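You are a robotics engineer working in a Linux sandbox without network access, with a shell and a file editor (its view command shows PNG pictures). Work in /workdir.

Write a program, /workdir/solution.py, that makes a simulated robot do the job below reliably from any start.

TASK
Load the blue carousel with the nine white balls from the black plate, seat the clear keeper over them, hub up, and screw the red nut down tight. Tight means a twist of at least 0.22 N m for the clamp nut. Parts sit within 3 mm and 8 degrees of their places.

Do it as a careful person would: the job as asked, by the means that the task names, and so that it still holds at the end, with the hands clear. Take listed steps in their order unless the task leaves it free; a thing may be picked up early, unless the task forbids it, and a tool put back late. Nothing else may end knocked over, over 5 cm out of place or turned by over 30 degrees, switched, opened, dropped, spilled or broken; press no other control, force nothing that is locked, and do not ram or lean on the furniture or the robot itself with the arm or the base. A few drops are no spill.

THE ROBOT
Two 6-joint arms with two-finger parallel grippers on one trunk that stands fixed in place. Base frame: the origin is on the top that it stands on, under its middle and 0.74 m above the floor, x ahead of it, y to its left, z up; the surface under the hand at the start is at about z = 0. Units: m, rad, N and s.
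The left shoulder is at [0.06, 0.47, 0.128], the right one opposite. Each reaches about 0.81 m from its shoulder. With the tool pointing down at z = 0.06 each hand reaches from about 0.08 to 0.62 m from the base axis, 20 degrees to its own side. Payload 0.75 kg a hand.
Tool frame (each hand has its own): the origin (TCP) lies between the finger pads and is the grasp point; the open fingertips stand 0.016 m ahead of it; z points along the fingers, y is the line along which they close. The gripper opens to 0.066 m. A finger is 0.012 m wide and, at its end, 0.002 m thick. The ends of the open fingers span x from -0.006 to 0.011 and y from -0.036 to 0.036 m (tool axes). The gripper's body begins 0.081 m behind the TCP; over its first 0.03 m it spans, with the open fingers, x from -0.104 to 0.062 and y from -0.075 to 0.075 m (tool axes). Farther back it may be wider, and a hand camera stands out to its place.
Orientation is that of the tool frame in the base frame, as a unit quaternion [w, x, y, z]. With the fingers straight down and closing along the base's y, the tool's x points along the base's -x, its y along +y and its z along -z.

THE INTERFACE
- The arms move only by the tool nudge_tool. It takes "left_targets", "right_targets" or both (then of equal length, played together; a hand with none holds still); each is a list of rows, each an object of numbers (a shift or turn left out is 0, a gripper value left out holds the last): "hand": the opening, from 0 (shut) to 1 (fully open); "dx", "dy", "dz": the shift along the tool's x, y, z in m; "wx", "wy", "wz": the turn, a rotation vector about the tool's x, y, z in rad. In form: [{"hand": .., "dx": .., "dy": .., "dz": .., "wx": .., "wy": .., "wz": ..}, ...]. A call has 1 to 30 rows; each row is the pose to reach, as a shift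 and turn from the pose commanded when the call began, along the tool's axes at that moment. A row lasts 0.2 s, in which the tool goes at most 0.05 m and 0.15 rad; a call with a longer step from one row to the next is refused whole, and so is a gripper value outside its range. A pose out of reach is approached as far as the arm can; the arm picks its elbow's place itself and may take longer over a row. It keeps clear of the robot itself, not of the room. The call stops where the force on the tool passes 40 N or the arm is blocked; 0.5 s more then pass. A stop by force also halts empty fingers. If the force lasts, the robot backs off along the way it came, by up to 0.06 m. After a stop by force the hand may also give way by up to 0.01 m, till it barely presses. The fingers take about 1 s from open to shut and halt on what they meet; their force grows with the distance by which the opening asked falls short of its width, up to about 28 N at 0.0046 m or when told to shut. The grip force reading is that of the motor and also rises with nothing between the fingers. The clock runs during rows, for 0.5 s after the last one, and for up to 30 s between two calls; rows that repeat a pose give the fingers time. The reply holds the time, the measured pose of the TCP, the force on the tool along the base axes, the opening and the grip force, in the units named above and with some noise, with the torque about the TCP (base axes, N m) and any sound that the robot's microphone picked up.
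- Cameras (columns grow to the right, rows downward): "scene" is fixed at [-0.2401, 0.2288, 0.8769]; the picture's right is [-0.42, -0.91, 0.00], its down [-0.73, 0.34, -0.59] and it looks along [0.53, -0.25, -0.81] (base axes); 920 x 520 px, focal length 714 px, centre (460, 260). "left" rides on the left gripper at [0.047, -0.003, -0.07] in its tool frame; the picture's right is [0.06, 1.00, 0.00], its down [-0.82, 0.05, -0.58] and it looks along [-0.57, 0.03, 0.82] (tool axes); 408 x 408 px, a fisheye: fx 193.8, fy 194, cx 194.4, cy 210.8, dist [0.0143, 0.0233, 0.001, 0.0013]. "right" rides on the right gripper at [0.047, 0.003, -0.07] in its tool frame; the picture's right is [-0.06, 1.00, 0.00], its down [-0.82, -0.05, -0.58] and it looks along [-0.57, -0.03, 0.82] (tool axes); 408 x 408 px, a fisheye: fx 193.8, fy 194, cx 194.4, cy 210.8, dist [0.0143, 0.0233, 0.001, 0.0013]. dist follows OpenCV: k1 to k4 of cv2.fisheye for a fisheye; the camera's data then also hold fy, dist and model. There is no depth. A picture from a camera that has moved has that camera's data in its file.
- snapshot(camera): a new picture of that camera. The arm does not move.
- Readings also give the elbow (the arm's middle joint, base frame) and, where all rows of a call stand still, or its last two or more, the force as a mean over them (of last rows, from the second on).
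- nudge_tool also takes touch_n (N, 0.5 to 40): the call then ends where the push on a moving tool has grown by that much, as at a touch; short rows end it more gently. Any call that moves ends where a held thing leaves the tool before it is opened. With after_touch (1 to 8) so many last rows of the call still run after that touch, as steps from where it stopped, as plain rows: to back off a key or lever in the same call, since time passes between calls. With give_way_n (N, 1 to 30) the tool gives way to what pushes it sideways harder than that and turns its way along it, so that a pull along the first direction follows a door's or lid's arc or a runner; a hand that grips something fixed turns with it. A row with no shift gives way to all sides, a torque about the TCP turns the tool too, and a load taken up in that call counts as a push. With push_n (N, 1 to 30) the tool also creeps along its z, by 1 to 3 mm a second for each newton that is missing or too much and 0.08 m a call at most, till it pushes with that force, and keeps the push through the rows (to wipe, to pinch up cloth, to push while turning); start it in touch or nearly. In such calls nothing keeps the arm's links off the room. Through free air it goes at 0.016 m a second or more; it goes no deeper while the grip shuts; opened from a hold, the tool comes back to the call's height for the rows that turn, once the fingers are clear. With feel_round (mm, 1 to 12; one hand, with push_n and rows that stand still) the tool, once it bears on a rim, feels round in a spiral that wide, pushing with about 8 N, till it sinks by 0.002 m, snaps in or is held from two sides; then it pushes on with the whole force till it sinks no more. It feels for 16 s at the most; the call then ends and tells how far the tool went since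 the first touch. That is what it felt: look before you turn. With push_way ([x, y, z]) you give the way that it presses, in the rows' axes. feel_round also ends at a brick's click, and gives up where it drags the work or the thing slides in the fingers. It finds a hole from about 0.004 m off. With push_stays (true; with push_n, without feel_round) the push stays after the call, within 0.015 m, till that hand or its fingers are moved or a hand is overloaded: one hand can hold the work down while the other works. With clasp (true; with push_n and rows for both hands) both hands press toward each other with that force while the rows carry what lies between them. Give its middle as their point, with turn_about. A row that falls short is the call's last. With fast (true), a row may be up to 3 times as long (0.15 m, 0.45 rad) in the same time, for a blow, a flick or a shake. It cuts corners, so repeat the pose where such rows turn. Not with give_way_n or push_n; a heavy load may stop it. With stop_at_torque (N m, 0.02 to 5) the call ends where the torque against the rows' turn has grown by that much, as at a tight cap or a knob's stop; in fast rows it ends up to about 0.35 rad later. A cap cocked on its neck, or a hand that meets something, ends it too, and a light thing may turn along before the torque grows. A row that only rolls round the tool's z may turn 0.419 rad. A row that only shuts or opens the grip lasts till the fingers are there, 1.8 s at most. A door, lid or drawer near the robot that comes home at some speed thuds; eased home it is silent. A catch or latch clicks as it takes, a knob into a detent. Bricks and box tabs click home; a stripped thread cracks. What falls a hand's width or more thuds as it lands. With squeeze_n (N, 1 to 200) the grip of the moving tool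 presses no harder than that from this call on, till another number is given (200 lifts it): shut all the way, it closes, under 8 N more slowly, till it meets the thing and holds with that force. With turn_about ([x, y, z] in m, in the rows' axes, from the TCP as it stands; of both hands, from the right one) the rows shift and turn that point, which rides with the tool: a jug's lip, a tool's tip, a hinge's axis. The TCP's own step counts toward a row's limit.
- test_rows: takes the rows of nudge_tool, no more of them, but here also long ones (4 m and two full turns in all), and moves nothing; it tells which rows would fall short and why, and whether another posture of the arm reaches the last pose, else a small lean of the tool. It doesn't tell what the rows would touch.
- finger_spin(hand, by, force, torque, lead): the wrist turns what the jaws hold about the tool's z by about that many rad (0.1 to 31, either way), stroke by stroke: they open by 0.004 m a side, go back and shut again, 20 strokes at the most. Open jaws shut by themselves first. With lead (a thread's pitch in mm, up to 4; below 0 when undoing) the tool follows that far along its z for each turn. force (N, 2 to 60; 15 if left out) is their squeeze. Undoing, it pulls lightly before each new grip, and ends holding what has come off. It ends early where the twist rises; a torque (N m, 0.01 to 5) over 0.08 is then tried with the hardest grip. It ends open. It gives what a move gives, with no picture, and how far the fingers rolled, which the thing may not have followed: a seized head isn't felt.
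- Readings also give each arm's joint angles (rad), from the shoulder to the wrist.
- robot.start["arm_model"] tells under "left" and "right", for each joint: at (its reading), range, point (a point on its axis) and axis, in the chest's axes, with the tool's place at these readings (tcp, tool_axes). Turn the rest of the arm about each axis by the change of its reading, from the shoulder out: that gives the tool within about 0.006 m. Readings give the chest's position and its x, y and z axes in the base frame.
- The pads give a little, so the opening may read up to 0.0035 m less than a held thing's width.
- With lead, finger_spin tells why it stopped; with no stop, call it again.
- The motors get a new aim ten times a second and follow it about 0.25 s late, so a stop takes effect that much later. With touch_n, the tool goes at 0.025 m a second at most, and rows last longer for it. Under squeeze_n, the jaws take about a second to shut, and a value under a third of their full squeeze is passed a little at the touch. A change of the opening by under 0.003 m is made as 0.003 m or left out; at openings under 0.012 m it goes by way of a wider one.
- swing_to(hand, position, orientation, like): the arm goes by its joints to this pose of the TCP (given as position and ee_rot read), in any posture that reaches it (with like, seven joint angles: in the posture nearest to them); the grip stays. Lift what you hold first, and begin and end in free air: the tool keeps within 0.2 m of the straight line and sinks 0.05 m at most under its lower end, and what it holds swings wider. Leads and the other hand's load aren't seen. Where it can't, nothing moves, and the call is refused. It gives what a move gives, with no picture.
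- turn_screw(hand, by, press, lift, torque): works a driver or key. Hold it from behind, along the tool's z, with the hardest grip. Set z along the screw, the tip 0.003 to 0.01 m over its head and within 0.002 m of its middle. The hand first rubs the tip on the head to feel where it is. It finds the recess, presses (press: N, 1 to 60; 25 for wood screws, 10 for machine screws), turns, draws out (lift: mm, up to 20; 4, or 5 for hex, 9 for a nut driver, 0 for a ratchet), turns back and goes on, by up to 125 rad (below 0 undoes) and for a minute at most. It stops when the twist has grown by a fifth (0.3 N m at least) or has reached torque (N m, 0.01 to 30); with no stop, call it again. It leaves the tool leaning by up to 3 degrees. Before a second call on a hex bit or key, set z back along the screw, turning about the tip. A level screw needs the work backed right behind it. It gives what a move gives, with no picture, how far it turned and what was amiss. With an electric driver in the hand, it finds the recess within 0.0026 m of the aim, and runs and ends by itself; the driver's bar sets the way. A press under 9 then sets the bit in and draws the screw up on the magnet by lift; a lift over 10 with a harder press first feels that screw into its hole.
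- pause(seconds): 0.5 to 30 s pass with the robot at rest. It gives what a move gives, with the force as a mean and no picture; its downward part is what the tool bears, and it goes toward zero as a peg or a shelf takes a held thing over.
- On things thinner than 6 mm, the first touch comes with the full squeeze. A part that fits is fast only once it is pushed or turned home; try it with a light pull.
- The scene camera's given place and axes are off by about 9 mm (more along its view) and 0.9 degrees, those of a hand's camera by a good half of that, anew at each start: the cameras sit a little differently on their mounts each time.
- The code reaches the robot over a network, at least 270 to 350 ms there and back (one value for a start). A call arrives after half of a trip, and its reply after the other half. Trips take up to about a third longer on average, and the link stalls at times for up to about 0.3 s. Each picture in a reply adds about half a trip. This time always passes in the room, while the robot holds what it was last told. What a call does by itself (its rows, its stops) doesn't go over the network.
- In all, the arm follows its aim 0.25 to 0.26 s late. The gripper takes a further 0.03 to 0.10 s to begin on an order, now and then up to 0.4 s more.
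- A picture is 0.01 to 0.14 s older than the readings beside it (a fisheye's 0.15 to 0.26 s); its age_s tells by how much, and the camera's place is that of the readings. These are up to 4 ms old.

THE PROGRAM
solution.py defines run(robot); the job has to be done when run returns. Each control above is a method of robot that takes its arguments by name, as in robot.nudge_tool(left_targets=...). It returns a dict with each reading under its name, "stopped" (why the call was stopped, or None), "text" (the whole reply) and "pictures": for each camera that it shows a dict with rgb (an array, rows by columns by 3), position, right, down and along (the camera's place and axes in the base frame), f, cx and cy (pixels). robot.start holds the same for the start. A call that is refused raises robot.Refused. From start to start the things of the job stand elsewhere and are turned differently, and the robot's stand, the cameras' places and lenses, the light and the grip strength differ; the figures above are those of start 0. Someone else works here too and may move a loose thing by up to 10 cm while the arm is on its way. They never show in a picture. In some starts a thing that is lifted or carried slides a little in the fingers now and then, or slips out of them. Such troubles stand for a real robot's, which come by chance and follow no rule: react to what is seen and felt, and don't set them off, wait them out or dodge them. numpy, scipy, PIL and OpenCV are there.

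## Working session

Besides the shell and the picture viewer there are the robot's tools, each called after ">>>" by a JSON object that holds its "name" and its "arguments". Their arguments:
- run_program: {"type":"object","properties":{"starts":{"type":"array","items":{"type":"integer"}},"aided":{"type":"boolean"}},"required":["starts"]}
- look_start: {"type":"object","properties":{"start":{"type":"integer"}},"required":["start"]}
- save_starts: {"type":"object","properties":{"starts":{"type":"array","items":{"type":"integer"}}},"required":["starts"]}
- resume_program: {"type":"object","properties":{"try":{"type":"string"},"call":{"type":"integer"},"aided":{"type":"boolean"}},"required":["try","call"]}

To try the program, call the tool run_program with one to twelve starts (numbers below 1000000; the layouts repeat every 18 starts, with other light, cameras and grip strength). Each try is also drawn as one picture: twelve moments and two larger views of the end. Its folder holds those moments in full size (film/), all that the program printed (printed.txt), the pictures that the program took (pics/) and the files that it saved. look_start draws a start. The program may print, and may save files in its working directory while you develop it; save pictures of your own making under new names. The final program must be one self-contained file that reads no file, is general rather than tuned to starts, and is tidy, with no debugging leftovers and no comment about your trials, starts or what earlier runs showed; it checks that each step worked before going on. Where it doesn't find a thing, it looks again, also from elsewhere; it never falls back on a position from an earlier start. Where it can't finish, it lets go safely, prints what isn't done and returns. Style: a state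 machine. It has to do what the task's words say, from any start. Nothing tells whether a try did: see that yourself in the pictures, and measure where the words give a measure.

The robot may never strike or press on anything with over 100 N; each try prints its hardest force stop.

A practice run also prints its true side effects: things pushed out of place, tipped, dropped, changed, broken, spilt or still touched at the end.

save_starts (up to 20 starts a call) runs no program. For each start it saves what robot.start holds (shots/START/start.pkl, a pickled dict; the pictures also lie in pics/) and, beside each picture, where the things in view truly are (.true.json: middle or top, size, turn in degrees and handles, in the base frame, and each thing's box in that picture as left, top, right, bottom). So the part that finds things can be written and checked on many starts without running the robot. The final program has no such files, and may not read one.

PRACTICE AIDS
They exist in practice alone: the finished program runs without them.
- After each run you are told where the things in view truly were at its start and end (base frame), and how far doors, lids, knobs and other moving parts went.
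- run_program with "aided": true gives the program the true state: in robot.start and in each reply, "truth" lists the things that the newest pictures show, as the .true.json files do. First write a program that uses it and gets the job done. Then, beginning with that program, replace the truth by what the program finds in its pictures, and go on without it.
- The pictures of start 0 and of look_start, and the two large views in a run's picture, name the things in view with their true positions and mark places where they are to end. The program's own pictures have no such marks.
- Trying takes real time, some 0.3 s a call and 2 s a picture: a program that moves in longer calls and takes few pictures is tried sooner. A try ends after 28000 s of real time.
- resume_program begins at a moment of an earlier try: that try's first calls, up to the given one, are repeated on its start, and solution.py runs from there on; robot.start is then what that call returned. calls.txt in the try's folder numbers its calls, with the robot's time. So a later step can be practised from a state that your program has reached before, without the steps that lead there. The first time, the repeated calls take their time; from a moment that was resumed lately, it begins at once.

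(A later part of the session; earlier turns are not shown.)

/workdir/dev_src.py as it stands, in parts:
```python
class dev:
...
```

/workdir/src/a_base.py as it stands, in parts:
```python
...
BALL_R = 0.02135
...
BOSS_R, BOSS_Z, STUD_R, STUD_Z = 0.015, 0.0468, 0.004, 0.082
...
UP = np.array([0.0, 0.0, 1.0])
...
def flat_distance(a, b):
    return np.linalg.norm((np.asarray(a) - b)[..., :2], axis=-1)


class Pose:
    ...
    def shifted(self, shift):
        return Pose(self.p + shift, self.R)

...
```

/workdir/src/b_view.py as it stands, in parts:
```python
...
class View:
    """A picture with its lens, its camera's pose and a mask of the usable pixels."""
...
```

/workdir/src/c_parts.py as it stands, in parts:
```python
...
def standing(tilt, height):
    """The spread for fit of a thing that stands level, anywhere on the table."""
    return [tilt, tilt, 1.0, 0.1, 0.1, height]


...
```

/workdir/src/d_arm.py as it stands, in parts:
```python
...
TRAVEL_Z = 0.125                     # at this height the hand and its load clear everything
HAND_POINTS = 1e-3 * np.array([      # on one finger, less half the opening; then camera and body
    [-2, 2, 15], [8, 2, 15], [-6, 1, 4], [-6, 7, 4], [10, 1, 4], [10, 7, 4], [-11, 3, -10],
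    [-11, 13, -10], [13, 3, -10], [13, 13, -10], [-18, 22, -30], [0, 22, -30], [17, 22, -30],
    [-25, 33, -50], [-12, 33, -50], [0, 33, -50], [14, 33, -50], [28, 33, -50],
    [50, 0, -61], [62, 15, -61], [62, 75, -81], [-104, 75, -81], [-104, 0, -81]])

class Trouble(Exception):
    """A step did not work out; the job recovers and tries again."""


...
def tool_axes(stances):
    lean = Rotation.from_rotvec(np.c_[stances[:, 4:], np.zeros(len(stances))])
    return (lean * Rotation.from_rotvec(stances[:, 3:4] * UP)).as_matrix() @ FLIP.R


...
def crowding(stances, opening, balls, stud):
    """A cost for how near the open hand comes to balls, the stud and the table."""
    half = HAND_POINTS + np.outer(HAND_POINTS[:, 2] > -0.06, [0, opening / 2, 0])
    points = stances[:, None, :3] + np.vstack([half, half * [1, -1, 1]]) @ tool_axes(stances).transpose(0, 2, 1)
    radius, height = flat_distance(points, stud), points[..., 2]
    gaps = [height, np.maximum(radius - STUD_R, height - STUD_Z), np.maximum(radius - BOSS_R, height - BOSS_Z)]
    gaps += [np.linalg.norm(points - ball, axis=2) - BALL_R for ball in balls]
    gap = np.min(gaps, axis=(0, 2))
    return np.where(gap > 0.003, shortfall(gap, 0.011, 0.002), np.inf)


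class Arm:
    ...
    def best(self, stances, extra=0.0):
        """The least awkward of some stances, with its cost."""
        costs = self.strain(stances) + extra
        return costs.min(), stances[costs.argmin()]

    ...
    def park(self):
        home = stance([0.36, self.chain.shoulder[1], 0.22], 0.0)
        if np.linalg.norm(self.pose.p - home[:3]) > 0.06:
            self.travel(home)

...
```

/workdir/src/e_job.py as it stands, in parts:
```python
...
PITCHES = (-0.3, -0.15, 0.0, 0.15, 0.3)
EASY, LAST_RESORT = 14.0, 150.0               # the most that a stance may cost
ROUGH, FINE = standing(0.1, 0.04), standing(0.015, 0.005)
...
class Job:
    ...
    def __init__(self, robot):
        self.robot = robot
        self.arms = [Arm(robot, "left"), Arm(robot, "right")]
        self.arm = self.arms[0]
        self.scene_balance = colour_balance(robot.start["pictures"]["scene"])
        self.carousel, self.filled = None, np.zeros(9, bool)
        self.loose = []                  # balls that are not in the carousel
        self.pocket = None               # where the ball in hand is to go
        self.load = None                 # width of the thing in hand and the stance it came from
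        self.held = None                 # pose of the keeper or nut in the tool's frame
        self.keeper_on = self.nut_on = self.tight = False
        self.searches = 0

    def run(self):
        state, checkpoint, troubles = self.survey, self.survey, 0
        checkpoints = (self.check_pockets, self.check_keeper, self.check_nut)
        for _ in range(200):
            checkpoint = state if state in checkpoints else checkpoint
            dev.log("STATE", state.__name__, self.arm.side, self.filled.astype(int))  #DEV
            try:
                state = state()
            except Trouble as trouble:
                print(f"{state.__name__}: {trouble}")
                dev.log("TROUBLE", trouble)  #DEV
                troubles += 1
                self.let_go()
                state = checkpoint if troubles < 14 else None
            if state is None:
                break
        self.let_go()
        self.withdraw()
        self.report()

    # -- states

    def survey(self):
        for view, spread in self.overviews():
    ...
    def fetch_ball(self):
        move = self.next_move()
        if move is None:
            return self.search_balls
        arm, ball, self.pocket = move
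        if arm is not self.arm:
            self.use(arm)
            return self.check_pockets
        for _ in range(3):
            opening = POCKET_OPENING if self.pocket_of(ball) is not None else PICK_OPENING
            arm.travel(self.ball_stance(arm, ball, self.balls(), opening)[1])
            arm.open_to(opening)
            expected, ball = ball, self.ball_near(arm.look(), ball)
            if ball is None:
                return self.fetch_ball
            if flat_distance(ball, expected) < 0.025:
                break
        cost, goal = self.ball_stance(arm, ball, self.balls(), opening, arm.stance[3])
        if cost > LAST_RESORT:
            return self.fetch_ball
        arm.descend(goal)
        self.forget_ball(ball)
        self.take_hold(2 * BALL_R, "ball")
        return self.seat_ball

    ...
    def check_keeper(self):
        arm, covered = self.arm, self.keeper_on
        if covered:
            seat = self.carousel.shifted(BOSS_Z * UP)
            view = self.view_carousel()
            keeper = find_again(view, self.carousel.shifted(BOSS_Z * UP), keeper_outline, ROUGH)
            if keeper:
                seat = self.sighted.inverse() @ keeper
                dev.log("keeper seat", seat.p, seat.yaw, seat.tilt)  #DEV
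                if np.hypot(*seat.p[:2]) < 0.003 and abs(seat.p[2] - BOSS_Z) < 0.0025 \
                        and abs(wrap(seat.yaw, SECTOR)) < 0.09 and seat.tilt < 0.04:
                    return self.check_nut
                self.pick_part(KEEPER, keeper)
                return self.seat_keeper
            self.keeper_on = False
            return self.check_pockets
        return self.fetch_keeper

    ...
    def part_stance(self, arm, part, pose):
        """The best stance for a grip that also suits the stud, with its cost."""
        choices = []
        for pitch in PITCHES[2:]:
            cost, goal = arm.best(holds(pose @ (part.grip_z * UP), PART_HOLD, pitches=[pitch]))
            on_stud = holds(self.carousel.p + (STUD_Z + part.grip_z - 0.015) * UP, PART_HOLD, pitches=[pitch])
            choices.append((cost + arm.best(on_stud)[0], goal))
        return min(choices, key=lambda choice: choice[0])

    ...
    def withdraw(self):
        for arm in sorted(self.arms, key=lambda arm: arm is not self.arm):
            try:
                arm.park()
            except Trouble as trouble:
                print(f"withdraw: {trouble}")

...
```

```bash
                sightings.append((arm.q, view.pose.inverse() @ found[0]))
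                pose, misfit = arm.calibrate(sightings, mount, Pose.upright(rough.p * [1, 1, 0], found[0].yaw))
                if misfit > 0.004:
                    self.note_carousel(*found)
                    raise Trouble("the carousel moved while it was being measured")
                self.note_carousel(pose, found[1])
        if len(sightings) < 3:
            for view, spread in self.overviews():
                if self.sight_carousel(view, spread):
                    break
            raise Trouble(f"the {arm.side} hand cannot make out the carousel")
        arm.calibrated = True

    def take_hold(self, width, name):
        if not self.arm.grip(width):
            raise Trouble(f"the fingers missed the {name}")
        self.load = (width, self.arm.stance)

    def release(self, opening):
        if not self.arm.holding(self.load[0]):
            raise Trouble("the load has slipped out")
        self.arm.open_to(opening)
        self.load = None

    def let_go(self):
        """Put back what the hand still holds, and open it."""
        arm, load, self.load = self.arm, self.load, None
        try:
            if load and arm.holding(load[0]):
                arm.travel(load[1])
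                arm.descend(load[1])
        except Trouble as trouble:
            print(f"let_go: {trouble}")
        if arm.gripping:
            arm.work_hand(POCKET_OPENING)
            arm.gripping = False

    def withdraw(self):
        for arm in sorted(self.arms, key=lambda arm: arm is not self.arm):
            try:
                arm.park()
            except Trouble as trouble:
                print(f"withdraw: {trouble}")

    def report(self):
        missing = [text for text, done in ((f"{np.sum(~self.filled)} of the balls are not loaded", self.filled.all()),
                                           ("the keeper is not seated", self.keeper_on),
                                           ("the nut is not tight", self.tight)) if not done]
        print("Not done: " + "; ".join(missing) + "." if missing else "Done.")


def run(robot):
    dev.guard(lambda: Job(robot).run(), robot)  #DEV
    return  #DEV
    Job(robot).run()
EOF
python3 - <<'EOF'
def sub(f,a,b):
    s=open(f).read();assert a in s,(f,a);open(f,'w').write(s.replace(a,b,1))
import os;os.chdir('/workdir')
sub('src/a_base.py','import cv2\n','import itertools\n\nimport cv2\n')
sub('src/d_arm.py','''        """A new view from the hand's camera, with the fingers masked."""
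        self.picture = self.robot.snapshot(camera=self.side)["pictures"][self.side]
        self.refine(camera_pose(self.picture) @ self.nominal_mount.inverse())
''','''        """A new view from the hand's camera."""
        self.picture = self.robot.snapshot(camera=self.side)["pictures"][self.side]
        self.refine(camera_pose(self.picture) @ self.nominal_mount.inverse())
        return self.view()

    def view(self):
        """The hand camera's last picture, with the fingers masked."""
''')
s=open('dev_src.py').read()
s=s.replace("view.number=c.views;c.views+=1;c.ncall+=1","view.number=c.views;c.views+=1")
s=s.replace("r=arm.reply;c.ncall+=1","r=arm.reply")
s=s.replace("""        if 'truth' in r: c.truth=r['truth']
""","""        if 'truth' in r:
            for t in r['truth']:
                if t['name']!='sample ball':
                    v=(t['centre'],t['yaw'],t['tilt']);o=c.truth.get(t['name'])
                    if o is None or np.abs(np.subtract(o[0],v[0])).max()>0.0015 or abs(o[2]-v[2])>1: c.log('     TRUTH',t['name'],v);c.truth[t['name']]=v
    truth={}
    @classmethod
    def guard(c,f,robot):
        for name in ('nudge_tool','snapshot','swing_to','pause','test_rows'):
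            def wrapped(_f=getattr(robot,name),**k):
                c.ncall+=1;return _f(**k)
            try: setattr(robot,name,wrapped)
            except Exception as e: c.log('nowrap',e)
        try: f()
        except Exception:
            import traceback;c.log(traceback.format_exc());print(traceback.format_exc()[-700:])
        finally: c.save()
""")
s=s.replace("'w',arm.opening,","'w',arm.opening,'g',arm.reading('grasp_force'),'q3',round(arm.q[2],2),")
s=s.replace("""        if not hasattr(view,'marks'): view.marks=[]
        view.marks.append(""","""        if not hasattr(view,'marks'): view.marks=[]
        if not text.startswith('ball'): c.log('      fit',text)
        view.marks.append(""")
open('dev_src.py','w').write(s)
EOF
python3 build.py && cat > t2.py <<'EOF'
from tools import *; from lib import *; import time
class R: Refused=Exception
for i in range(18):
    R.start=s=pickle.load(open(f'shots/{i}/start.pkl','rb'));TT=json.load(open(f'shots/{i}/pics/000_scene.true.json'))['things'];T={t['name']:np.array(t['centre']) for t in TT}
    j=Job(R);v=View(s['pictures']['scene'],None,j.scene_balance);f=find_carousel(v,standing(0.03,0.015));j.note_carousel(Pose.upright(T['scan carousel']*[1,1,0],f[0].yaw),f[1])
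    t0=time.time();j.note_balls(v,0.03);n=len(j.loose);t1=time.time()
    j.loose=[np.array(t['centre']) for t in TT if t['name']=='sample ball'];out=''
    for k in range(25):
        m=j.next_move()
        if m is None: break
        arm,ball,p=m;j.arm=arm;src=j.pocket_of(ball)
        c0,s0=j.ball_stance(arm,ball,j.balls(),PICK_OPENING if src is None else POCKET_OPENING)
        j.forget_ball(ball);c,st=j.ball_stance(arm,j.seats()[p],j.balls(),POCKET_OPENING);j.filled[p]=True
        out+=f" {arm.side[0].upper()}{'' if src is None else src}({c0:.0f})>{p}({c:.0f},{np.hypot(*st[4:]):.2f})"
    print(i,n,f[1].sum(),j.filled.sum(),k,out,round(t1-t0,1),round((time.time()-t1)/k,2))
    print('     ',[(a.side[0],np.round(j.part_stance(a,P,Pose(T[nm]*[1,1,0]))[0],1),j.part_stance(a,P,Pose(T[nm]*[1,1,0]))[1][3:].round(2).tolist()) for a in j.arms[1:] for P,nm in ((KEEPER,'ball keeper'),(NUT,'clamp nut')) if nm in T],[a.strain(j.nut_stances(0.0,j.carousel.p+0.07*UP)).round(1) for a in j.arms])
EOF
python3 t2.py
```

```text
0 9 0 9 9  L(0)>7(4,0.32) L(0)>8(6,0.32) L(0)>6(4,0.18) L(0)>0(3,0.32) L(0)>5(1,0.18) L(0)>1(1,0.15) L(0)>3(0,0.00) L(0)>2(0,0.10) L(0)>4(0,0.10) 0.3 0.18
      [('r', np.float64(0.4), [0.7, 0.0, 0.0]), ('r', np.float64(0.3), [0.8, 0.0, 0.0])] [array([3.2]), array([0.6])]
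1 7 0 9 9  L(0)>8(4,0.32) L(0)>7(8,0.32) L(0)>0(4,0.32) L(0)>6(3,0.18) L(0)>1(1,0.18) L(0)>5(1,0.10) L(0)>2(0,0.00) L(0)>3(0,0.00) L(1)>4(1,0.10) 0.5 0.2
      [('r', np.float64(1.3), [0.8, 0.11, -0.1]), ('r', np.float64(1.5), [0.7, 0.1, -0.11])] [array([3.2]), array([1.8])]
2 9 0 9 9  L(0)>8(9,0.45) L(0)>0(7,0.46) L(0)>6(6,0.32) L(0)>1(3,0.30) L(0)>5(3,0.18) L(0)>2(1,0.15) L(0)>4(1,0.15) L(0)>3(1,0.10) R(13)>7(0,0.10) 0.4 0.17
      [('r', np.float64(0.2), [0.6, 0.0, 0.0]), ('r', np.float64(0.1), [0.8, 0.0, 0.0])] [array([inf]), array([0.3])]
3 9 0 9 9  L(0)>7(5,0.32) L(0)>6(9,0.46) L(0)>8(5,0.32) L(0)>5(3,0.18) L(0)>0(1,0.18) L(0)>4(1,0.10) L(0)>1(0,0.00) L(0)>2(0,0.00) L(0)>3(1,0.10) 0.6 0.26
      [('r', np.float64(0.1), [0.5, 0.0, 0.0]), ('r', np.float64(0.6), [0.8, 0.0, 0.0])] [array([4.1]), array([0.4])]
4 9 0 9 9  L(0)>8(4,0.30) L(0)>7(5,0.18) L(0)>0(3,0.18) L(0)>6(3,0.18) L(0)>5(1,0.10) L(0)>1(1,0.10) L(0)>4(0,0.00) L(1)>3(0,0.00) L(1)>2(0,0.10) 0.5 0.16
      [('r', np.float64(0.7), [0.9, 0.0, 0.0]), ('r', np.float64(3.8), [0.9, 0.12, -0.09])] [array([2.4]), array([0.9])]
5 9 0 9 9  L(0)>7(6,0.32) L(0)>8(12,0.32) L(0)>6(5,0.32) L(0)>0(4,0.32) L(0)>5(1,0.18) L(0)>1(1,0.18) L(0)>4(0,0.00) L(0)>3(0,0.10) L(0)>2(0,0.10) 0.3 0.2
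      [('r', np.float64(0.0), [0.6, 0.0, 0.0]), ('r', np.float64(0.0), [0.8, 0.0, 0.0])] [array([9.6]), array([0.3])]
6 9 0 9 9  L(0)>8(5,0.32) L(0)>7(11,0.46) L(0)>0(4,0.32) L(0)>6(3,0.18) L(0)>1(1,0.18) L(0)>5(1,0.15) L(0)>2(0,0.00) L(0)>3(0,0.00) L(1)>4(0,0.10) 0.4 0.17
      [('r', np.float64(1.4), [1.1, 0.13, -0.07]), ('r', np.float64(3.7), [0.8, 0.11, -0.1])] [array([4.]), array([2.])]
7 9 0 9 9  L(0)>7(3,0.30) L(0)>8(3,0.18) L(0)>6(2,0.18) L(0)>5(2,0.18) L(0)>4(2,0.10) L(0)>0(2,0.18) L(0)>3(0,0.10) L(0)>2(0,0.10) L(1)>1(0,0.10) 0.5 0.17
      [('r', np.float64(0.5), [1.3, 0.0, 0.0]), ('r', np.float64(0.3), [0.9, 0.0, 0.0])] [array([1.5]), array([0.5])]
8 9 0 9 9  L(0)>7(5,0.32) L(0)>8(7,0.32) L(0)>6(4,0.18) L(0)>0(4,0.32) L(0)>5(1,0.18) L(0)>1(1,0.15) L(0)>4(0,0.00) L(0)>3(1,0.10) L(0)>2(0,0.10) 0.4 0.19
      [('r', np.float64(0.0), [0.5, 0.0, 0.0]), ('r', np.float64(0.2), [0.8, 0.0, 0.0])] [array([3.9]), array([0.3])]
9 9 0 9 9  L(0)>7(3,0.30) L(0)>8(3,0.18) L(0)>6(2,0.18) L(0)>5(2,0.18) L(0)>4(2,0.10) L(0)>0(2,0.10) L(0)>3(0,0.10) L(0)>2(0,0.10) L(0)>1(0,0.10) 0.4 0.2
      [('r', np.float64(0.4), [1.1, 0.0, 0.0]), ('r', np.float64(2.0), [1.0, 0.13, -0.08])] [array([1.4]), array([0.5])]
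10 9 0 9 10  L(0)>7(7,0.45) L(0)>6(6,0.32) L(0)>0(4,0.32) L(0)>5(2,0.18) L(0)>1(2,0.18) L(0)>4(0,0.00) L(0)>3(0,0.00) L(0)>2(0,0.10) R4(0)>8(0,0.10) L(0)>4(1,0.10) 0.3 0.2
      [('r', np.float64(0.1), [1.0, 0.0, 0.0]), ('r', np.float64(0.0), [0.8, 0.0, 0.0])] [array([83.8]), array([0.3])]
11 9 0 9 9  L(0)>8(5,0.32) L(0)>7(9,0.32) L(0)>0(5,0.32) L(0)>6(3,0.32) L(0)>1(1,0.18) L(0)>5(1,0.15) L(0)>2(0,0.00) L(0)>3(0,0.00) L(1)>4(0,0.10) 0.5 0.19
      [('r', np.float64(3.1), [0.7, 0.1, -0.11]), ('r', np.float64(4.7), [0.8, 0.11, -0.1])] [array([4.]), array([18.4])]
12 9 0 9 9  L(0)>7(3,0.18) L(0)>8(3,0.18) L(0)>6(2,0.10) L(0)>5(2,0.18) L(0)>0(1,0.10) L(0)>4(1,0.10) L(0)>3(0,0.10) L(0)>2(0,0.10) L(0)>1(0,0.10) 0.5 0.19
      [('r', np.float64(0.5), [0.9, 0.0, 0.0]), ('r', np.float64(0.5), [0.8, 0.0, 0.0])] [array([1.2]), array([0.7])]
13 9 0 9 10  L(0)>7(7,0.45) L(0)>6(6,0.32) L(0)>0(4,0.32) L(0)>5(2,0.18) L(0)>1(1,0.18) L(0)>4(1,0.15) L(0)>2(0,0.00) L(0)>3(1,0.10) R0(0)>8(0,0.00) L(0)>0(5,0.32) 0.4 0.25
      [('r', np.float64(0.2), [0.8, 0.0, 0.0]), ('r', np.float64(0.0), [0.7, 0.0, 0.0])] [array([81.4]), array([0.3])]
14 9 0 9 9  L(0)>5(3,0.15) L(0)>4(3,0.18) L(0)>7(2,0.18) L(0)>6(3,0.00) L(0)>8(2,0.18) L(0)>0(1,0.18) L(0)>3(1,0.10) L(0)>2(0,0.10) L(0)>1(0,0.10) 0.5 0.22
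      [('r', np.float64(0.9), [1.5, 0.0, 0.0]), ('r', np.float64(0.6), [0.9, 0.0, 0.0])] [array([0.6]), array([1.])]
15 9 0 9 9  L(0)>8(3,0.30) L(0)>7(4,0.18) L(0)>0(3,0.10) L(0)>6(1,0.18) L(0)>1(1,0.10) L(0)>5(0,0.00) L(0)>2(0,0.00) L(0)>3(0,0.00) L(1)>4(1,0.10) 0.4 0.18
      [('r', np.float64(1.3), [1.0, 0.13, -0.08]), ('r', np.float64(3.0), [0.8, 0.11, -0.1])] [array([1.6]), array([1.6])]
16 9 0 9 9  L(0)>8(1,0.15) L(0)>7(1,0.10) L(0)>0(1,0.00) L(0)>6(0,0.00) L(0)>1(0,0.00) L(0)>5(0,0.00) L(0)>4(0,0.00) L(0)>3(0,0.00) L(0)>2(0,0.10) 0.5 0.2
      [('r', np.float64(5.3), [0.6, 0.08, -0.12]), ('r', np.float64(4.9), [1.1, 0.13, -0.07])] [array([0.3]), array([inf])]
17 9 0 9 9  L(0)>7(6,0.32) L(0)>8(14,0.46) L(0)>6(5,0.32) L(0)>0(4,0.32) L(0)>5(1,0.18) L(0)>1(1,0.15) L(0)>4(0,0.00) L(0)>2(0,0.00) L(0)>3(1,0.10) 0.5 0.17
      [('r', np.float64(0.0), [0.9, 0.0, 0.0]), ('r', np.float64(0.2), [0.9, 0.0, 0.0])] [array([26.3]), array([0.3])]
```

```bash
cd /workdir && cat > ed.py <<'EOF'
import os;os.chdir('/workdir')
A,B,C,D,E='src/a_base.py','src/b_view.py','src/c_parts.py','src/d_arm.py','src/e_job.py'
def sub(f,a,b):
    s=open(f).read();assert s.count(a)==1,(f,a,s.count(a));open(f,'w').write(s.replace(a,b))
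def between(f,a,b,new):
    s=open(f).read();i=s.index(a);j=s.index(b,i);open(f,'w').write(s[:i]+new+s[j:])
EOF
python3 - <<'EOF'
from ed import *
between(D,"HAND_POINTS =","\n\nclass Trouble",'''FINGER_SPHERES = 1e-3 * np.array([   # x, y beyond half the opening, z, radius
    [-1, 1, 15, 1], [7, 1, 15, 1], [-3, 4, 4, 3], [7, 4, 4, 3], [-6, 8, -10, 5], [8, 8, -10, 5],
    [-10, 14, -30, 8], [0, 14, -30, 8], [9, 14, -30, 8], [-14, 23, -50, 11], [2, 23, -50, 11], [17, 23, -50, 11]])
BODY_SPHERES = 1e-3 * np.array([[52, 0, -78, 18]] + [[x, y, -93, 12] for x in (50, -92) for y in (0, 21, 42, 63)])
''')
between(D,"    half = HAND_POINTS","    return np.where(gap > 0.003",'''    half = np.vstack([FINGER_SPHERES + [0, opening / 2, 0, 0], BODY_SPHERES])
    spheres = np.vstack([half, half * [1, -1, 1, 1]])
    points = stances[:, None, :3] + spheres[:, :3] @ tool_axes(stances).transpose(0, 2, 1)
    off_axis, height = flat_distance(points, stud), points[..., 2]
    gaps = [height] + [np.linalg.norm(points - ball, axis=2) - BALL_R for ball in balls]
    gaps += [np.hypot(np.maximum(off_axis - radius, 0), np.maximum(height - top, 0))
             for radius, top in ((STUD_R, STUD_Z), (BOSS_R, BOSS_Z))]
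    gap = np.min(np.array(gaps) - spheres[:, 3], axis=(0, 2))
''')
sub(E,"EASY, LAST_RESORT = 14.0, 150.0 ","EASY, LAST_RESORT = 10.0, 150.0 ")
sub(E,"choices.append((cost + arm.best(on_stud)[0], goal))","choices.append((cost + arm.best(on_stud)[0] + 20 * pitch, goal))")
sub(E,'''        self.withdraw()
        picture = self.robot.snapshot(camera="scene")["pictures"]["scene"]
        view = View(picture, balance=self.scene_balance)
        dev.view(view, picture, "scene", balance=self.scene_balance)  #DEV
        yield view, standing(0.03, 0.015)
''','''        for _ in range(2):
            picture = self.robot.snapshot(camera="scene")["pictures"]["scene"]
            view = View(picture, balance=self.scene_balance)
            dev.view(view, picture, "scene", balance=self.scene_balance)  #DEV
            yield view, standing(0.03, 0.015)
            self.withdraw()
''')
sub(E,'''        if arm is not self.arm:
            self.arm.park()
            self.arm = arm
''','''        for other in self.arms:
            if other is not arm:
                other.park()
        self.arm = arm
''')
sub(E,"            seat = self.carousel.shifted(BOSS_Z * UP)\n","")
sub(E,"        self.keeper_on = self.nut_on","        self.nut = None                  # where the nut stands on the stud\n        self.keeper_on = self.nut_on")
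sub(E,"        arm, covered = self.arm, self.keeper_on\n        if covered:","        if self.keeper_on:")
EOF
python3 build.py && python3 t2.py | grep -v "^  "
```

```text
0 9 0 9 9  L(0)>7(4,0.32) L(0)>8(6,0.32) L(0)>6(4,0.18) L(0)>0(3,0.32) L(0)>5(1,0.18) L(0)>1(1,0.15) L(0)>3(0,0.00) L(0)>2(0,0.10) L(0)>4(0,0.10) 0.3 0.15
1 7 0 9 9  L(0)>8(4,0.32) L(0)>7(8,0.32) L(0)>0(4,0.32) L(0)>6(3,0.18) L(0)>1(1,0.15) L(0)>5(1,0.10) L(0)>2(0,0.00) L(0)>3(0,0.00) L(1)>4(1,0.10) 0.3 0.17
2 9 0 9 10  L(0)>8(9,0.46) L(0)>0(7,0.46) L(0)>6(6,0.32) L(0)>1(3,0.18) L(0)>5(3,0.18) L(0)>2(1,0.15) L(0)>4(1,0.15) L(0)>3(1,0.10) R4(0)>7(0,0.10) L(3)>4(1,0.18) 0.3 0.19
3 9 0 9 9  L(0)>7(5,0.32) L(0)>6(9,0.46) L(0)>8(5,0.32) L(0)>5(3,0.18) L(0)>0(1,0.18) L(0)>4(1,0.10) L(0)>1(0,0.00) L(0)>2(0,0.00) L(0)>3(1,0.10) 0.3 0.14
4 9 0 9 9  L(0)>7(4,0.32) L(0)>8(5,0.18) L(0)>0(3,0.18) L(0)>6(3,0.18) L(0)>5(1,0.10) L(0)>1(1,0.10) L(0)>4(0,0.00) L(1)>3(0,0.10) L(1)>2(0,0.10) 0.3 0.16
5 9 0 9 9  L(0)>7(6,0.32) L(0)>6(5,0.32) L(0)>0(3,0.32) L(0)>5(1,0.18) L(0)>1(1,0.15) L(0)>4(0,0.00) L(0)>3(1,0.10) L(0)>2(0,0.10) R(4)>8(0,0.10) 0.3 0.15
6 9 0 9 9  L(0)>8(5,0.32) L(0)>7(10,0.32) L(0)>0(5,0.32) L(0)>6(3,0.18) L(0)>1(1,0.18) L(0)>5(1,0.15) L(0)>2(0,0.00) L(0)>3(0,0.00) L(1)>4(0,0.10) 0.3 0.14
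7 9 0 9 9  L(0)>7(3,0.30) L(0)>8(3,0.18) L(0)>6(2,0.18) L(0)>5(2,0.18) L(0)>4(2,0.10) L(0)>0(2,0.18) L(0)>3(0,0.10) L(0)>2(0,0.10) L(1)>1(0,0.10) 0.4 0.16
8 9 0 9 9  L(0)>7(5,0.32) L(0)>8(7,0.32) L(0)>6(4,0.32) L(0)>0(4,0.32) L(0)>5(1,0.18) L(0)>1(1,0.15) L(0)>4(0,0.00) L(0)>3(1,0.10) L(0)>2(0,0.10) 0.4 0.16
9 9 0 9 9  L(0)>7(3,0.30) L(0)>8(3,0.18) L(0)>6(2,0.18) L(0)>5(2,0.18) L(0)>4(2,0.10) L(0)>0(2,0.10) L(0)>3(0,0.10) L(0)>2(0,0.10) L(0)>1(0,0.10) 0.3 0.16
10 9 0 9 10  L(0)>7(7,0.46) L(0)>6(6,0.32) L(0)>0(4,0.32) L(0)>5(2,0.18) L(0)>1(2,0.18) L(0)>4(0,0.00) L(0)>3(1,0.10) L(0)>2(0,0.10) R4(0)>8(0,0.10) L(0)>4(1,0.10) 0.5 0.2
11 9 0 9 9  L(0)>8(5,0.32) L(0)>7(8,0.32) L(0)>0(5,0.32) L(0)>6(3,0.18) L(0)>1(1,0.18) L(0)>5(1,0.15) L(0)>2(0,0.00) L(0)>3(0,0.00) L(1)>4(0,0.10) 0.3 0.14
12 9 0 9 9  L(0)>7(3,0.18) L(0)>8(3,0.18) L(0)>6(2,0.18) L(0)>5(2,0.18) L(0)>0(1,0.10) L(0)>4(1,0.10) L(0)>3(0,0.10) L(0)>2(0,0.10) L(0)>1(0,0.10) 0.3 0.17
13 9 0 9 10  L(0)>7(7,0.46) L(0)>6(6,0.32) L(0)>0(4,0.32) L(0)>5(2,0.18) L(0)>1(1,0.18) L(0)>4(1,0.15) L(0)>2(0,0.00) L(0)>3(1,0.10) R0(0)>8(0,0.00) L(0)>0(5,0.32) 0.4 0.2
14 9 0 9 9  L(0)>5(3,0.15) L(0)>4(3,0.18) L(0)>7(2,0.18) L(0)>6(3,0.00) L(0)>8(2,0.18) L(0)>0(1,0.18) L(0)>3(1,0.10) L(0)>2(0,0.10) L(0)>1(0,0.10) 0.3 0.15
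15 9 0 9 9  L(0)>8(3,0.32) L(0)>7(4,0.18) L(0)>0(3,0.10) L(0)>6(1,0.18) L(0)>1(1,0.10) L(0)>5(0,0.00) L(0)>3(0,0.00) L(0)>4(1,0.10) L(1)>2(0,0.10) 0.3 0.16
16 9 0 9 9  L(0)>8(1,0.15) L(0)>7(1,0.10) L(0)>0(1,0.00) L(0)>6(0,0.00) L(0)>1(0,0.00) L(0)>5(0,0.00) L(0)>4(0,0.00) L(0)>3(0,0.00) L(0)>2(0,0.10) 0.3 0.17
17 9 0 9 9  L(0)>7(6,0.32) L(0)>6(5,0.32) L(0)>0(4,0.32) L(0)>5(1,0.18) L(0)>1(1,0.15) L(0)>4(0,0.00) L(0)>2(0,0.00) L(0)>3(1,0.10) R(4)>8(0,0.10) 0.3 0.17
```

>>> {"name": "run_program", "arguments": {"starts": [0,10,11,16], "aided": true}}

```text
start 0: the program ran to its end; ended at 624 s after 252 calls; force stops 0; side effects: none; picture: runs/007_start0/film.png
truly, at the start (base frame, m): scan carousel middle [0.238, -0.023, 0.041], turned -86.0 degrees; sample ball middle [0.246, 0.286, 0.031], turned -96.0 degrees; sample ball middle [0.238, 0.217, 0.031], turned -96.0 degrees; sample ball middle [0.23, 0.147, 0.031], turned -96.0 degrees; sample ball middle [0.315, 0.279, 0.031], turned -96.0 degrees; sample ball middle [0.308, 0.209, 0.031], turned -96.0 degrees; sample ball middle [0.3, 0.14, 0.031], turned -96.0 degrees; sample ball middle [0.385, 0.271, 0.031], turned -96.0 degrees; sample ball middle [0.377, 0.202, 0.031], turned -96.0 degrees; sample ball middle [0.37, 0.132, 0.031], turned -96.0 degrees; ball keeper middle [0.28, -0.289, 0.009], turned -52.0 degrees; clamp nut middle [0.395, -0.126, 0.009], turned -157.0 degrees; pocket plate middle [0.308, 0.209, 0.008], turned -96.0 degrees
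truly, at the end (base frame, m): scan carousel middle [0.238, -0.023, 0.041], turned -86.0 degrees; sample ball middle [0.298, 0.016, 0.031], turned -131.0 degrees; sample ball middle [0.173, 0.009, 0.031], turned -142.0 degrees; sample ball middle [0.195, -0.081, 0.031], turned -45.0 degrees; sample ball middle [0.168, -0.04, 0.031], turned -154.0 degrees; sample ball middle [0.242, -0.095, 0.031], turned -110.0 degrees; sample ball middle [0.209, 0.043, 0.031], turned -114.0 degrees; sample ball middle [0.258, 0.046, 0.031], turned -96.0 degrees; sample ball middle [0.287, -0.076, 0.031], turned -65.0 degrees; sample ball middle [0.309, -0.031, 0.031], turned -132.0 degrees; ball keeper middle [0.238, -0.022, 0.056], turned -46.0 degrees; clamp nut middle [0.395, -0.126, 0.009], turned -157.0 degrees; pocket plate middle [0.308, 0.209, 0.008], turned -96.0 degrees; battery pack middle [0.308, -0.844, 0.014], turned -4.0 degrees; turntable platter middle [0.222, -0.828, 0.005], turned -90.0 degrees
check_keeper: the carousel is not where it was
check_keeper: the carousel is not where it was
check_keeper: the carousel is not where it was
check_keeper: the carousel is not where it was
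check_keeper: the carousel is not where it was
check_keeper: the carousel is not where it was
check_keeper: the carousel is not where it was
check_keeper: the carousel is not where it was
check_keeper: the carousel is not where it was
check_keeper: the carousel is not where it was
check_keeper: the carousel is not where it was
check_keeper: the carousel is not where it was
check_keeper: the carousel is not where it was
check_keeper: the carousel is not where it was
Not done: the nut is not tight.

start 10: the program ran to its end; ended at 689 s after 271 calls; force stops 0; side effects: none; picture: runs/007_start10/film.png
truly, at the start (base frame, m): scan carousel middle [0.235, -0.055, 0.041], turned -91.0 degrees; sample ball middle [0.139, 0.292, 0.031], turned -118.0 degrees; sample ball middle [0.105, 0.23, 0.031], turned -118.0 degrees; sample ball middle [0.072, 0.169, 0.031], turned -118.0 degrees; sample ball middle [0.2, 0.259, 0.031], turned -118.0 degrees; sample ball middle [0.167, 0.197, 0.031], turned -118.0 degrees; sample ball middle [0.134, 0.136, 0.031], turned -118.0 degrees; sample ball middle [0.262, 0.225, 0.031], turned -118.0 degrees; sample ball middle [0.228, 0.164, 0.031], turned -118.0 degrees; sample ball middle [0.195, 0.102, 0.031], turned -118.0 degrees; ball keeper middle [0.183, -0.291, 0.009], turned -90.0 degrees; clamp nut middle [0.383, -0.141, 0.009], turned -166.0 degrees; pocket plate middle [0.167, 0.197, 0.008], turned -118.0 degrees
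truly, at the end (base frame, m): scan carousel middle [0.235, -0.055, 0.041], turned -91.0 degrees; sample ball middle [0.173, -0.019, 0.031], turned -155.0 degrees; sample ball middle [0.298, -0.02, 0.031], turned -132.0 degrees; sample ball middle [0.261, 0.012, 0.031], turned -40.0 degrees; sample ball middle [0.306, -0.069, 0.031], turned -108.0 degrees; sample ball middle [0.188, -0.11, 0.031], turned -74.0 degrees; sample ball middle [0.211, 0.012, 0.031], turned -38.0 degrees; sample ball middle [0.164, -0.067, 0.031], turned -119.0 degrees; sample ball middle [0.281, -0.111, 0.031], turned -148.0 degrees; sample ball middle [0.235, -0.128, 0.031], turned -110.0 degrees; ball keeper middle [0.235, -0.055, 0.056], turned -90.0 degrees; clamp nut middle [0.383, -0.141, 0.009], turned -166.0 degrees; pocket plate middle [0.167, 0.197, 0.008], turned -118.0 degrees
check_keeper: the carousel is not where it was
check_keeper: the carousel is not where it was
check_keeper: the carousel is not where it was
check_keeper: the carousel is not where it was
check_keeper: the carousel is not where it was
check_keeper: the carousel is not where it was
check_keeper: the carousel is not where it was
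check_keeper: the carousel is not where it was
check_keeper: the carousel is not where it was
check_keeper: the carousel is not where it was
check_keeper: the carousel is not where it was
check_keeper: the carousel is not where it was
check_keeper: the carousel is not where it was
check_keeper: the carousel is not where it was
Not done: the nut is not tight.

start 11: the program ran to its end; ended at 681 s after 256 calls; force stops 0; side effects: none; picture: runs/007_start11/film.png
truly, at the start (base frame, m): scan carousel middle [0.321, 0.006, 0.041], turned -89.0 degrees; sample ball middle [0.187, 0.359, 0.031], turned -108.0 degrees; sample ball middle [0.165, 0.292, 0.031], turned -108.0 degrees; sample ball middle [0.144, 0.226, 0.031], turned -108.0 degrees; sample ball middle [0.254, 0.337, 0.031], turned -108.0 degrees; sample ball middle [0.232, 0.27, 0.031], turned -108.0 degrees; sample ball middle [0.21, 0.204, 0.031], turned -108.0 degrees; sample ball middle [0.32, 0.315, 0.031], turned -108.0 degrees; sample ball middle [0.298, 0.248, 0.031], turned -108.0 degrees; sample ball middle [0.276, 0.182, 0.031], turned -108.0 degrees; ball keeper middle [0.288, -0.295, 0.009], turned -52.0 degrees; clamp nut middle [0.47, -0.087, 0.009], turned 160.0 degrees; pocket plate middle [0.232, 0.27, 0.008], turned -108.0 degrees; battery pack middle [0.308, -0.844, 0.014], turned -4.0 degrees; turntable platter middle [0.222, -0.828, 0.005], turned -90.0 degrees
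truly, at the end (base frame, m): scan carousel middle [0.317, 0.01, 0.041], turned -91.0 degrees; sample ball middle [0.255, 0.047, 0.031], turned -173.0 degrees; sample ball middle [0.293, 0.078, 0.031], turned -83.0 degrees; sample ball middle [0.388, -0.003, 0.031], turned -123.0 degrees; sample ball middle [0.38, 0.045, 0.031], turned -159.0 degrees; sample ball middle [0.343, 0.077, 0.031], turned -116.0 degrees; sample ball middle [0.246, -0.002, 0.031], turned -104.0 degrees; sample ball middle [0.363, -0.046, 0.031], turned -162.0 degrees; sample ball middle [0.27, -0.044, 0.031], turned -83.0 degrees; sample ball middle [0.316, -0.062, 0.031], turned -8.0 degrees; ball keeper middle [0.317, 0.011, 0.056], turned -10.0 degrees; clamp nut middle [0.317, 0.01, 0.073], turned 144.0 degrees; pocket plate middle [0.232, 0.27, 0.008], turned -108.0 degrees; battery pack middle [0.308, -0.844, 0.014], turned -4.0 degrees; turntable platter middle [0.222, -0.828, 0.005], turned -90.0 degrees
The nut bore a twist of 0.38 N m.
check_nut: the carousel is not where it was
withdraw: the left arm was stopped: out of reach
Done.

start 16: the program ran to its end; ended at 728 s after 289 calls; force stops 0; side effects: none; picture: runs/007_start16/film.png
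truly, at the start (base frame, m): scan carousel middle [0.245, 0.063, 0.041], turned -88.0 degrees; sample ball middle [0.224, 0.37, 0.031], turned -80.0 degrees; sample ball middle [0.236, 0.301, 0.031], turned -80.0 degrees; sample ball middle [0.249, 0.232, 0.031], turned -80.0 degrees; sample ball middle [0.293, 0.383, 0.031], turned -80.0 degrees; sample ball middle [0.305, 0.314, 0.031], turned -80.0 degrees; sample ball middle [0.318, 0.245, 0.031], turned -80.0 degrees; sample ball middle [0.361, 0.395, 0.031], turned -80.0 degrees; sample ball middle [0.374, 0.326, 0.031], turned -80.0 degrees; sample ball middle [0.387, 0.258, 0.031], turned -80.0 degrees; ball keeper middle [0.15, -0.243, 0.009], turned -50.0 degrees; clamp nut middle [0.27, -0.074, 0.009], turned 165.0 degrees; pocket plate middle [0.305, 0.314, 0.008], turned -80.0 degrees; battery pack middle [0.258, -0.794, 0.014], turned -4.0 degrees; turntable platter middle [0.172, -0.778, 0.005], turned -90.0 degrees; laser head middle [0.33, -0.856, 0.017], turned -90.0 degrees
truly, at the end (base frame, m): scan carousel middle [0.245, 0.063, 0.041], turned -88.0 degrees; sample ball middle [0.218, 0.129, 0.031], turned -153.0 degrees; sample ball middle [0.294, 0.009, 0.031], turned -102.0 degrees; sample ball middle [0.201, 0.005, 0.031], turned -6.0 degrees; sample ball middle [0.317, 0.053, 0.031], turned -29.0 degrees; sample ball middle [0.306, 0.101, 0.031], turned -91.0 degrees; sample ball middle [0.175, 0.047, 0.031], turned -118.0 degrees; sample ball middle [0.267, 0.131, 0.031], turned -166.0 degrees; sample ball middle [0.182, 0.096, 0.031], turned -120.0 degrees; sample ball middle [0.248, -0.01, 0.031], turned -5.0 degrees; ball keeper middle [0.245, 0.062, 0.056], turned -7.0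 degrees; clamp nut middle [0.27, -0.074, 0.009], turned 165.0 degrees; pocket plate middle [0.305, 0.314, 0.008], turned -80.0 degrees; battery pack middle [0.258, -0.794, 0.014], turned -4.0 degrees; turntable platter middle [0.172, -0.778, 0.005], turned -90.0 degrees; laser head middle [0.33, -0.856, 0.017], turned -90.0 degrees
fetch_keeper: the right hand cannot make out the carousel
check_keeper: the carousel is not where it was
check_keeper: the right arm was stopped: out of reach
check_keeper: the right arm was stopped: out of reach
check_keeper: the right arm was stopped: out of reach
check_keeper: the right arm was stopped: out of reach
check_keeper: the right arm was stopped: out of reach
check_keeper: the right arm was stopped: out of reach
check_keeper: the right arm was stopped: out of reach
check_keeper: the right arm was stopped: out of reach
check_keeper: the right arm was stopped: out of reach
check_keeper: the right arm was stopped: out of reach
check_keeper: the right arm was stopped: out of reach
check_keeper: the right arm was stopped: out of reach
Not done: the nut is not tight.
```

```bash
cd /workdir && ls runs
```

```text
002_start0
003_start0
003_start3
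003_start9
004_start0
005_start0
006_start0
007_start0
007_start10
007_start11
007_start16
```

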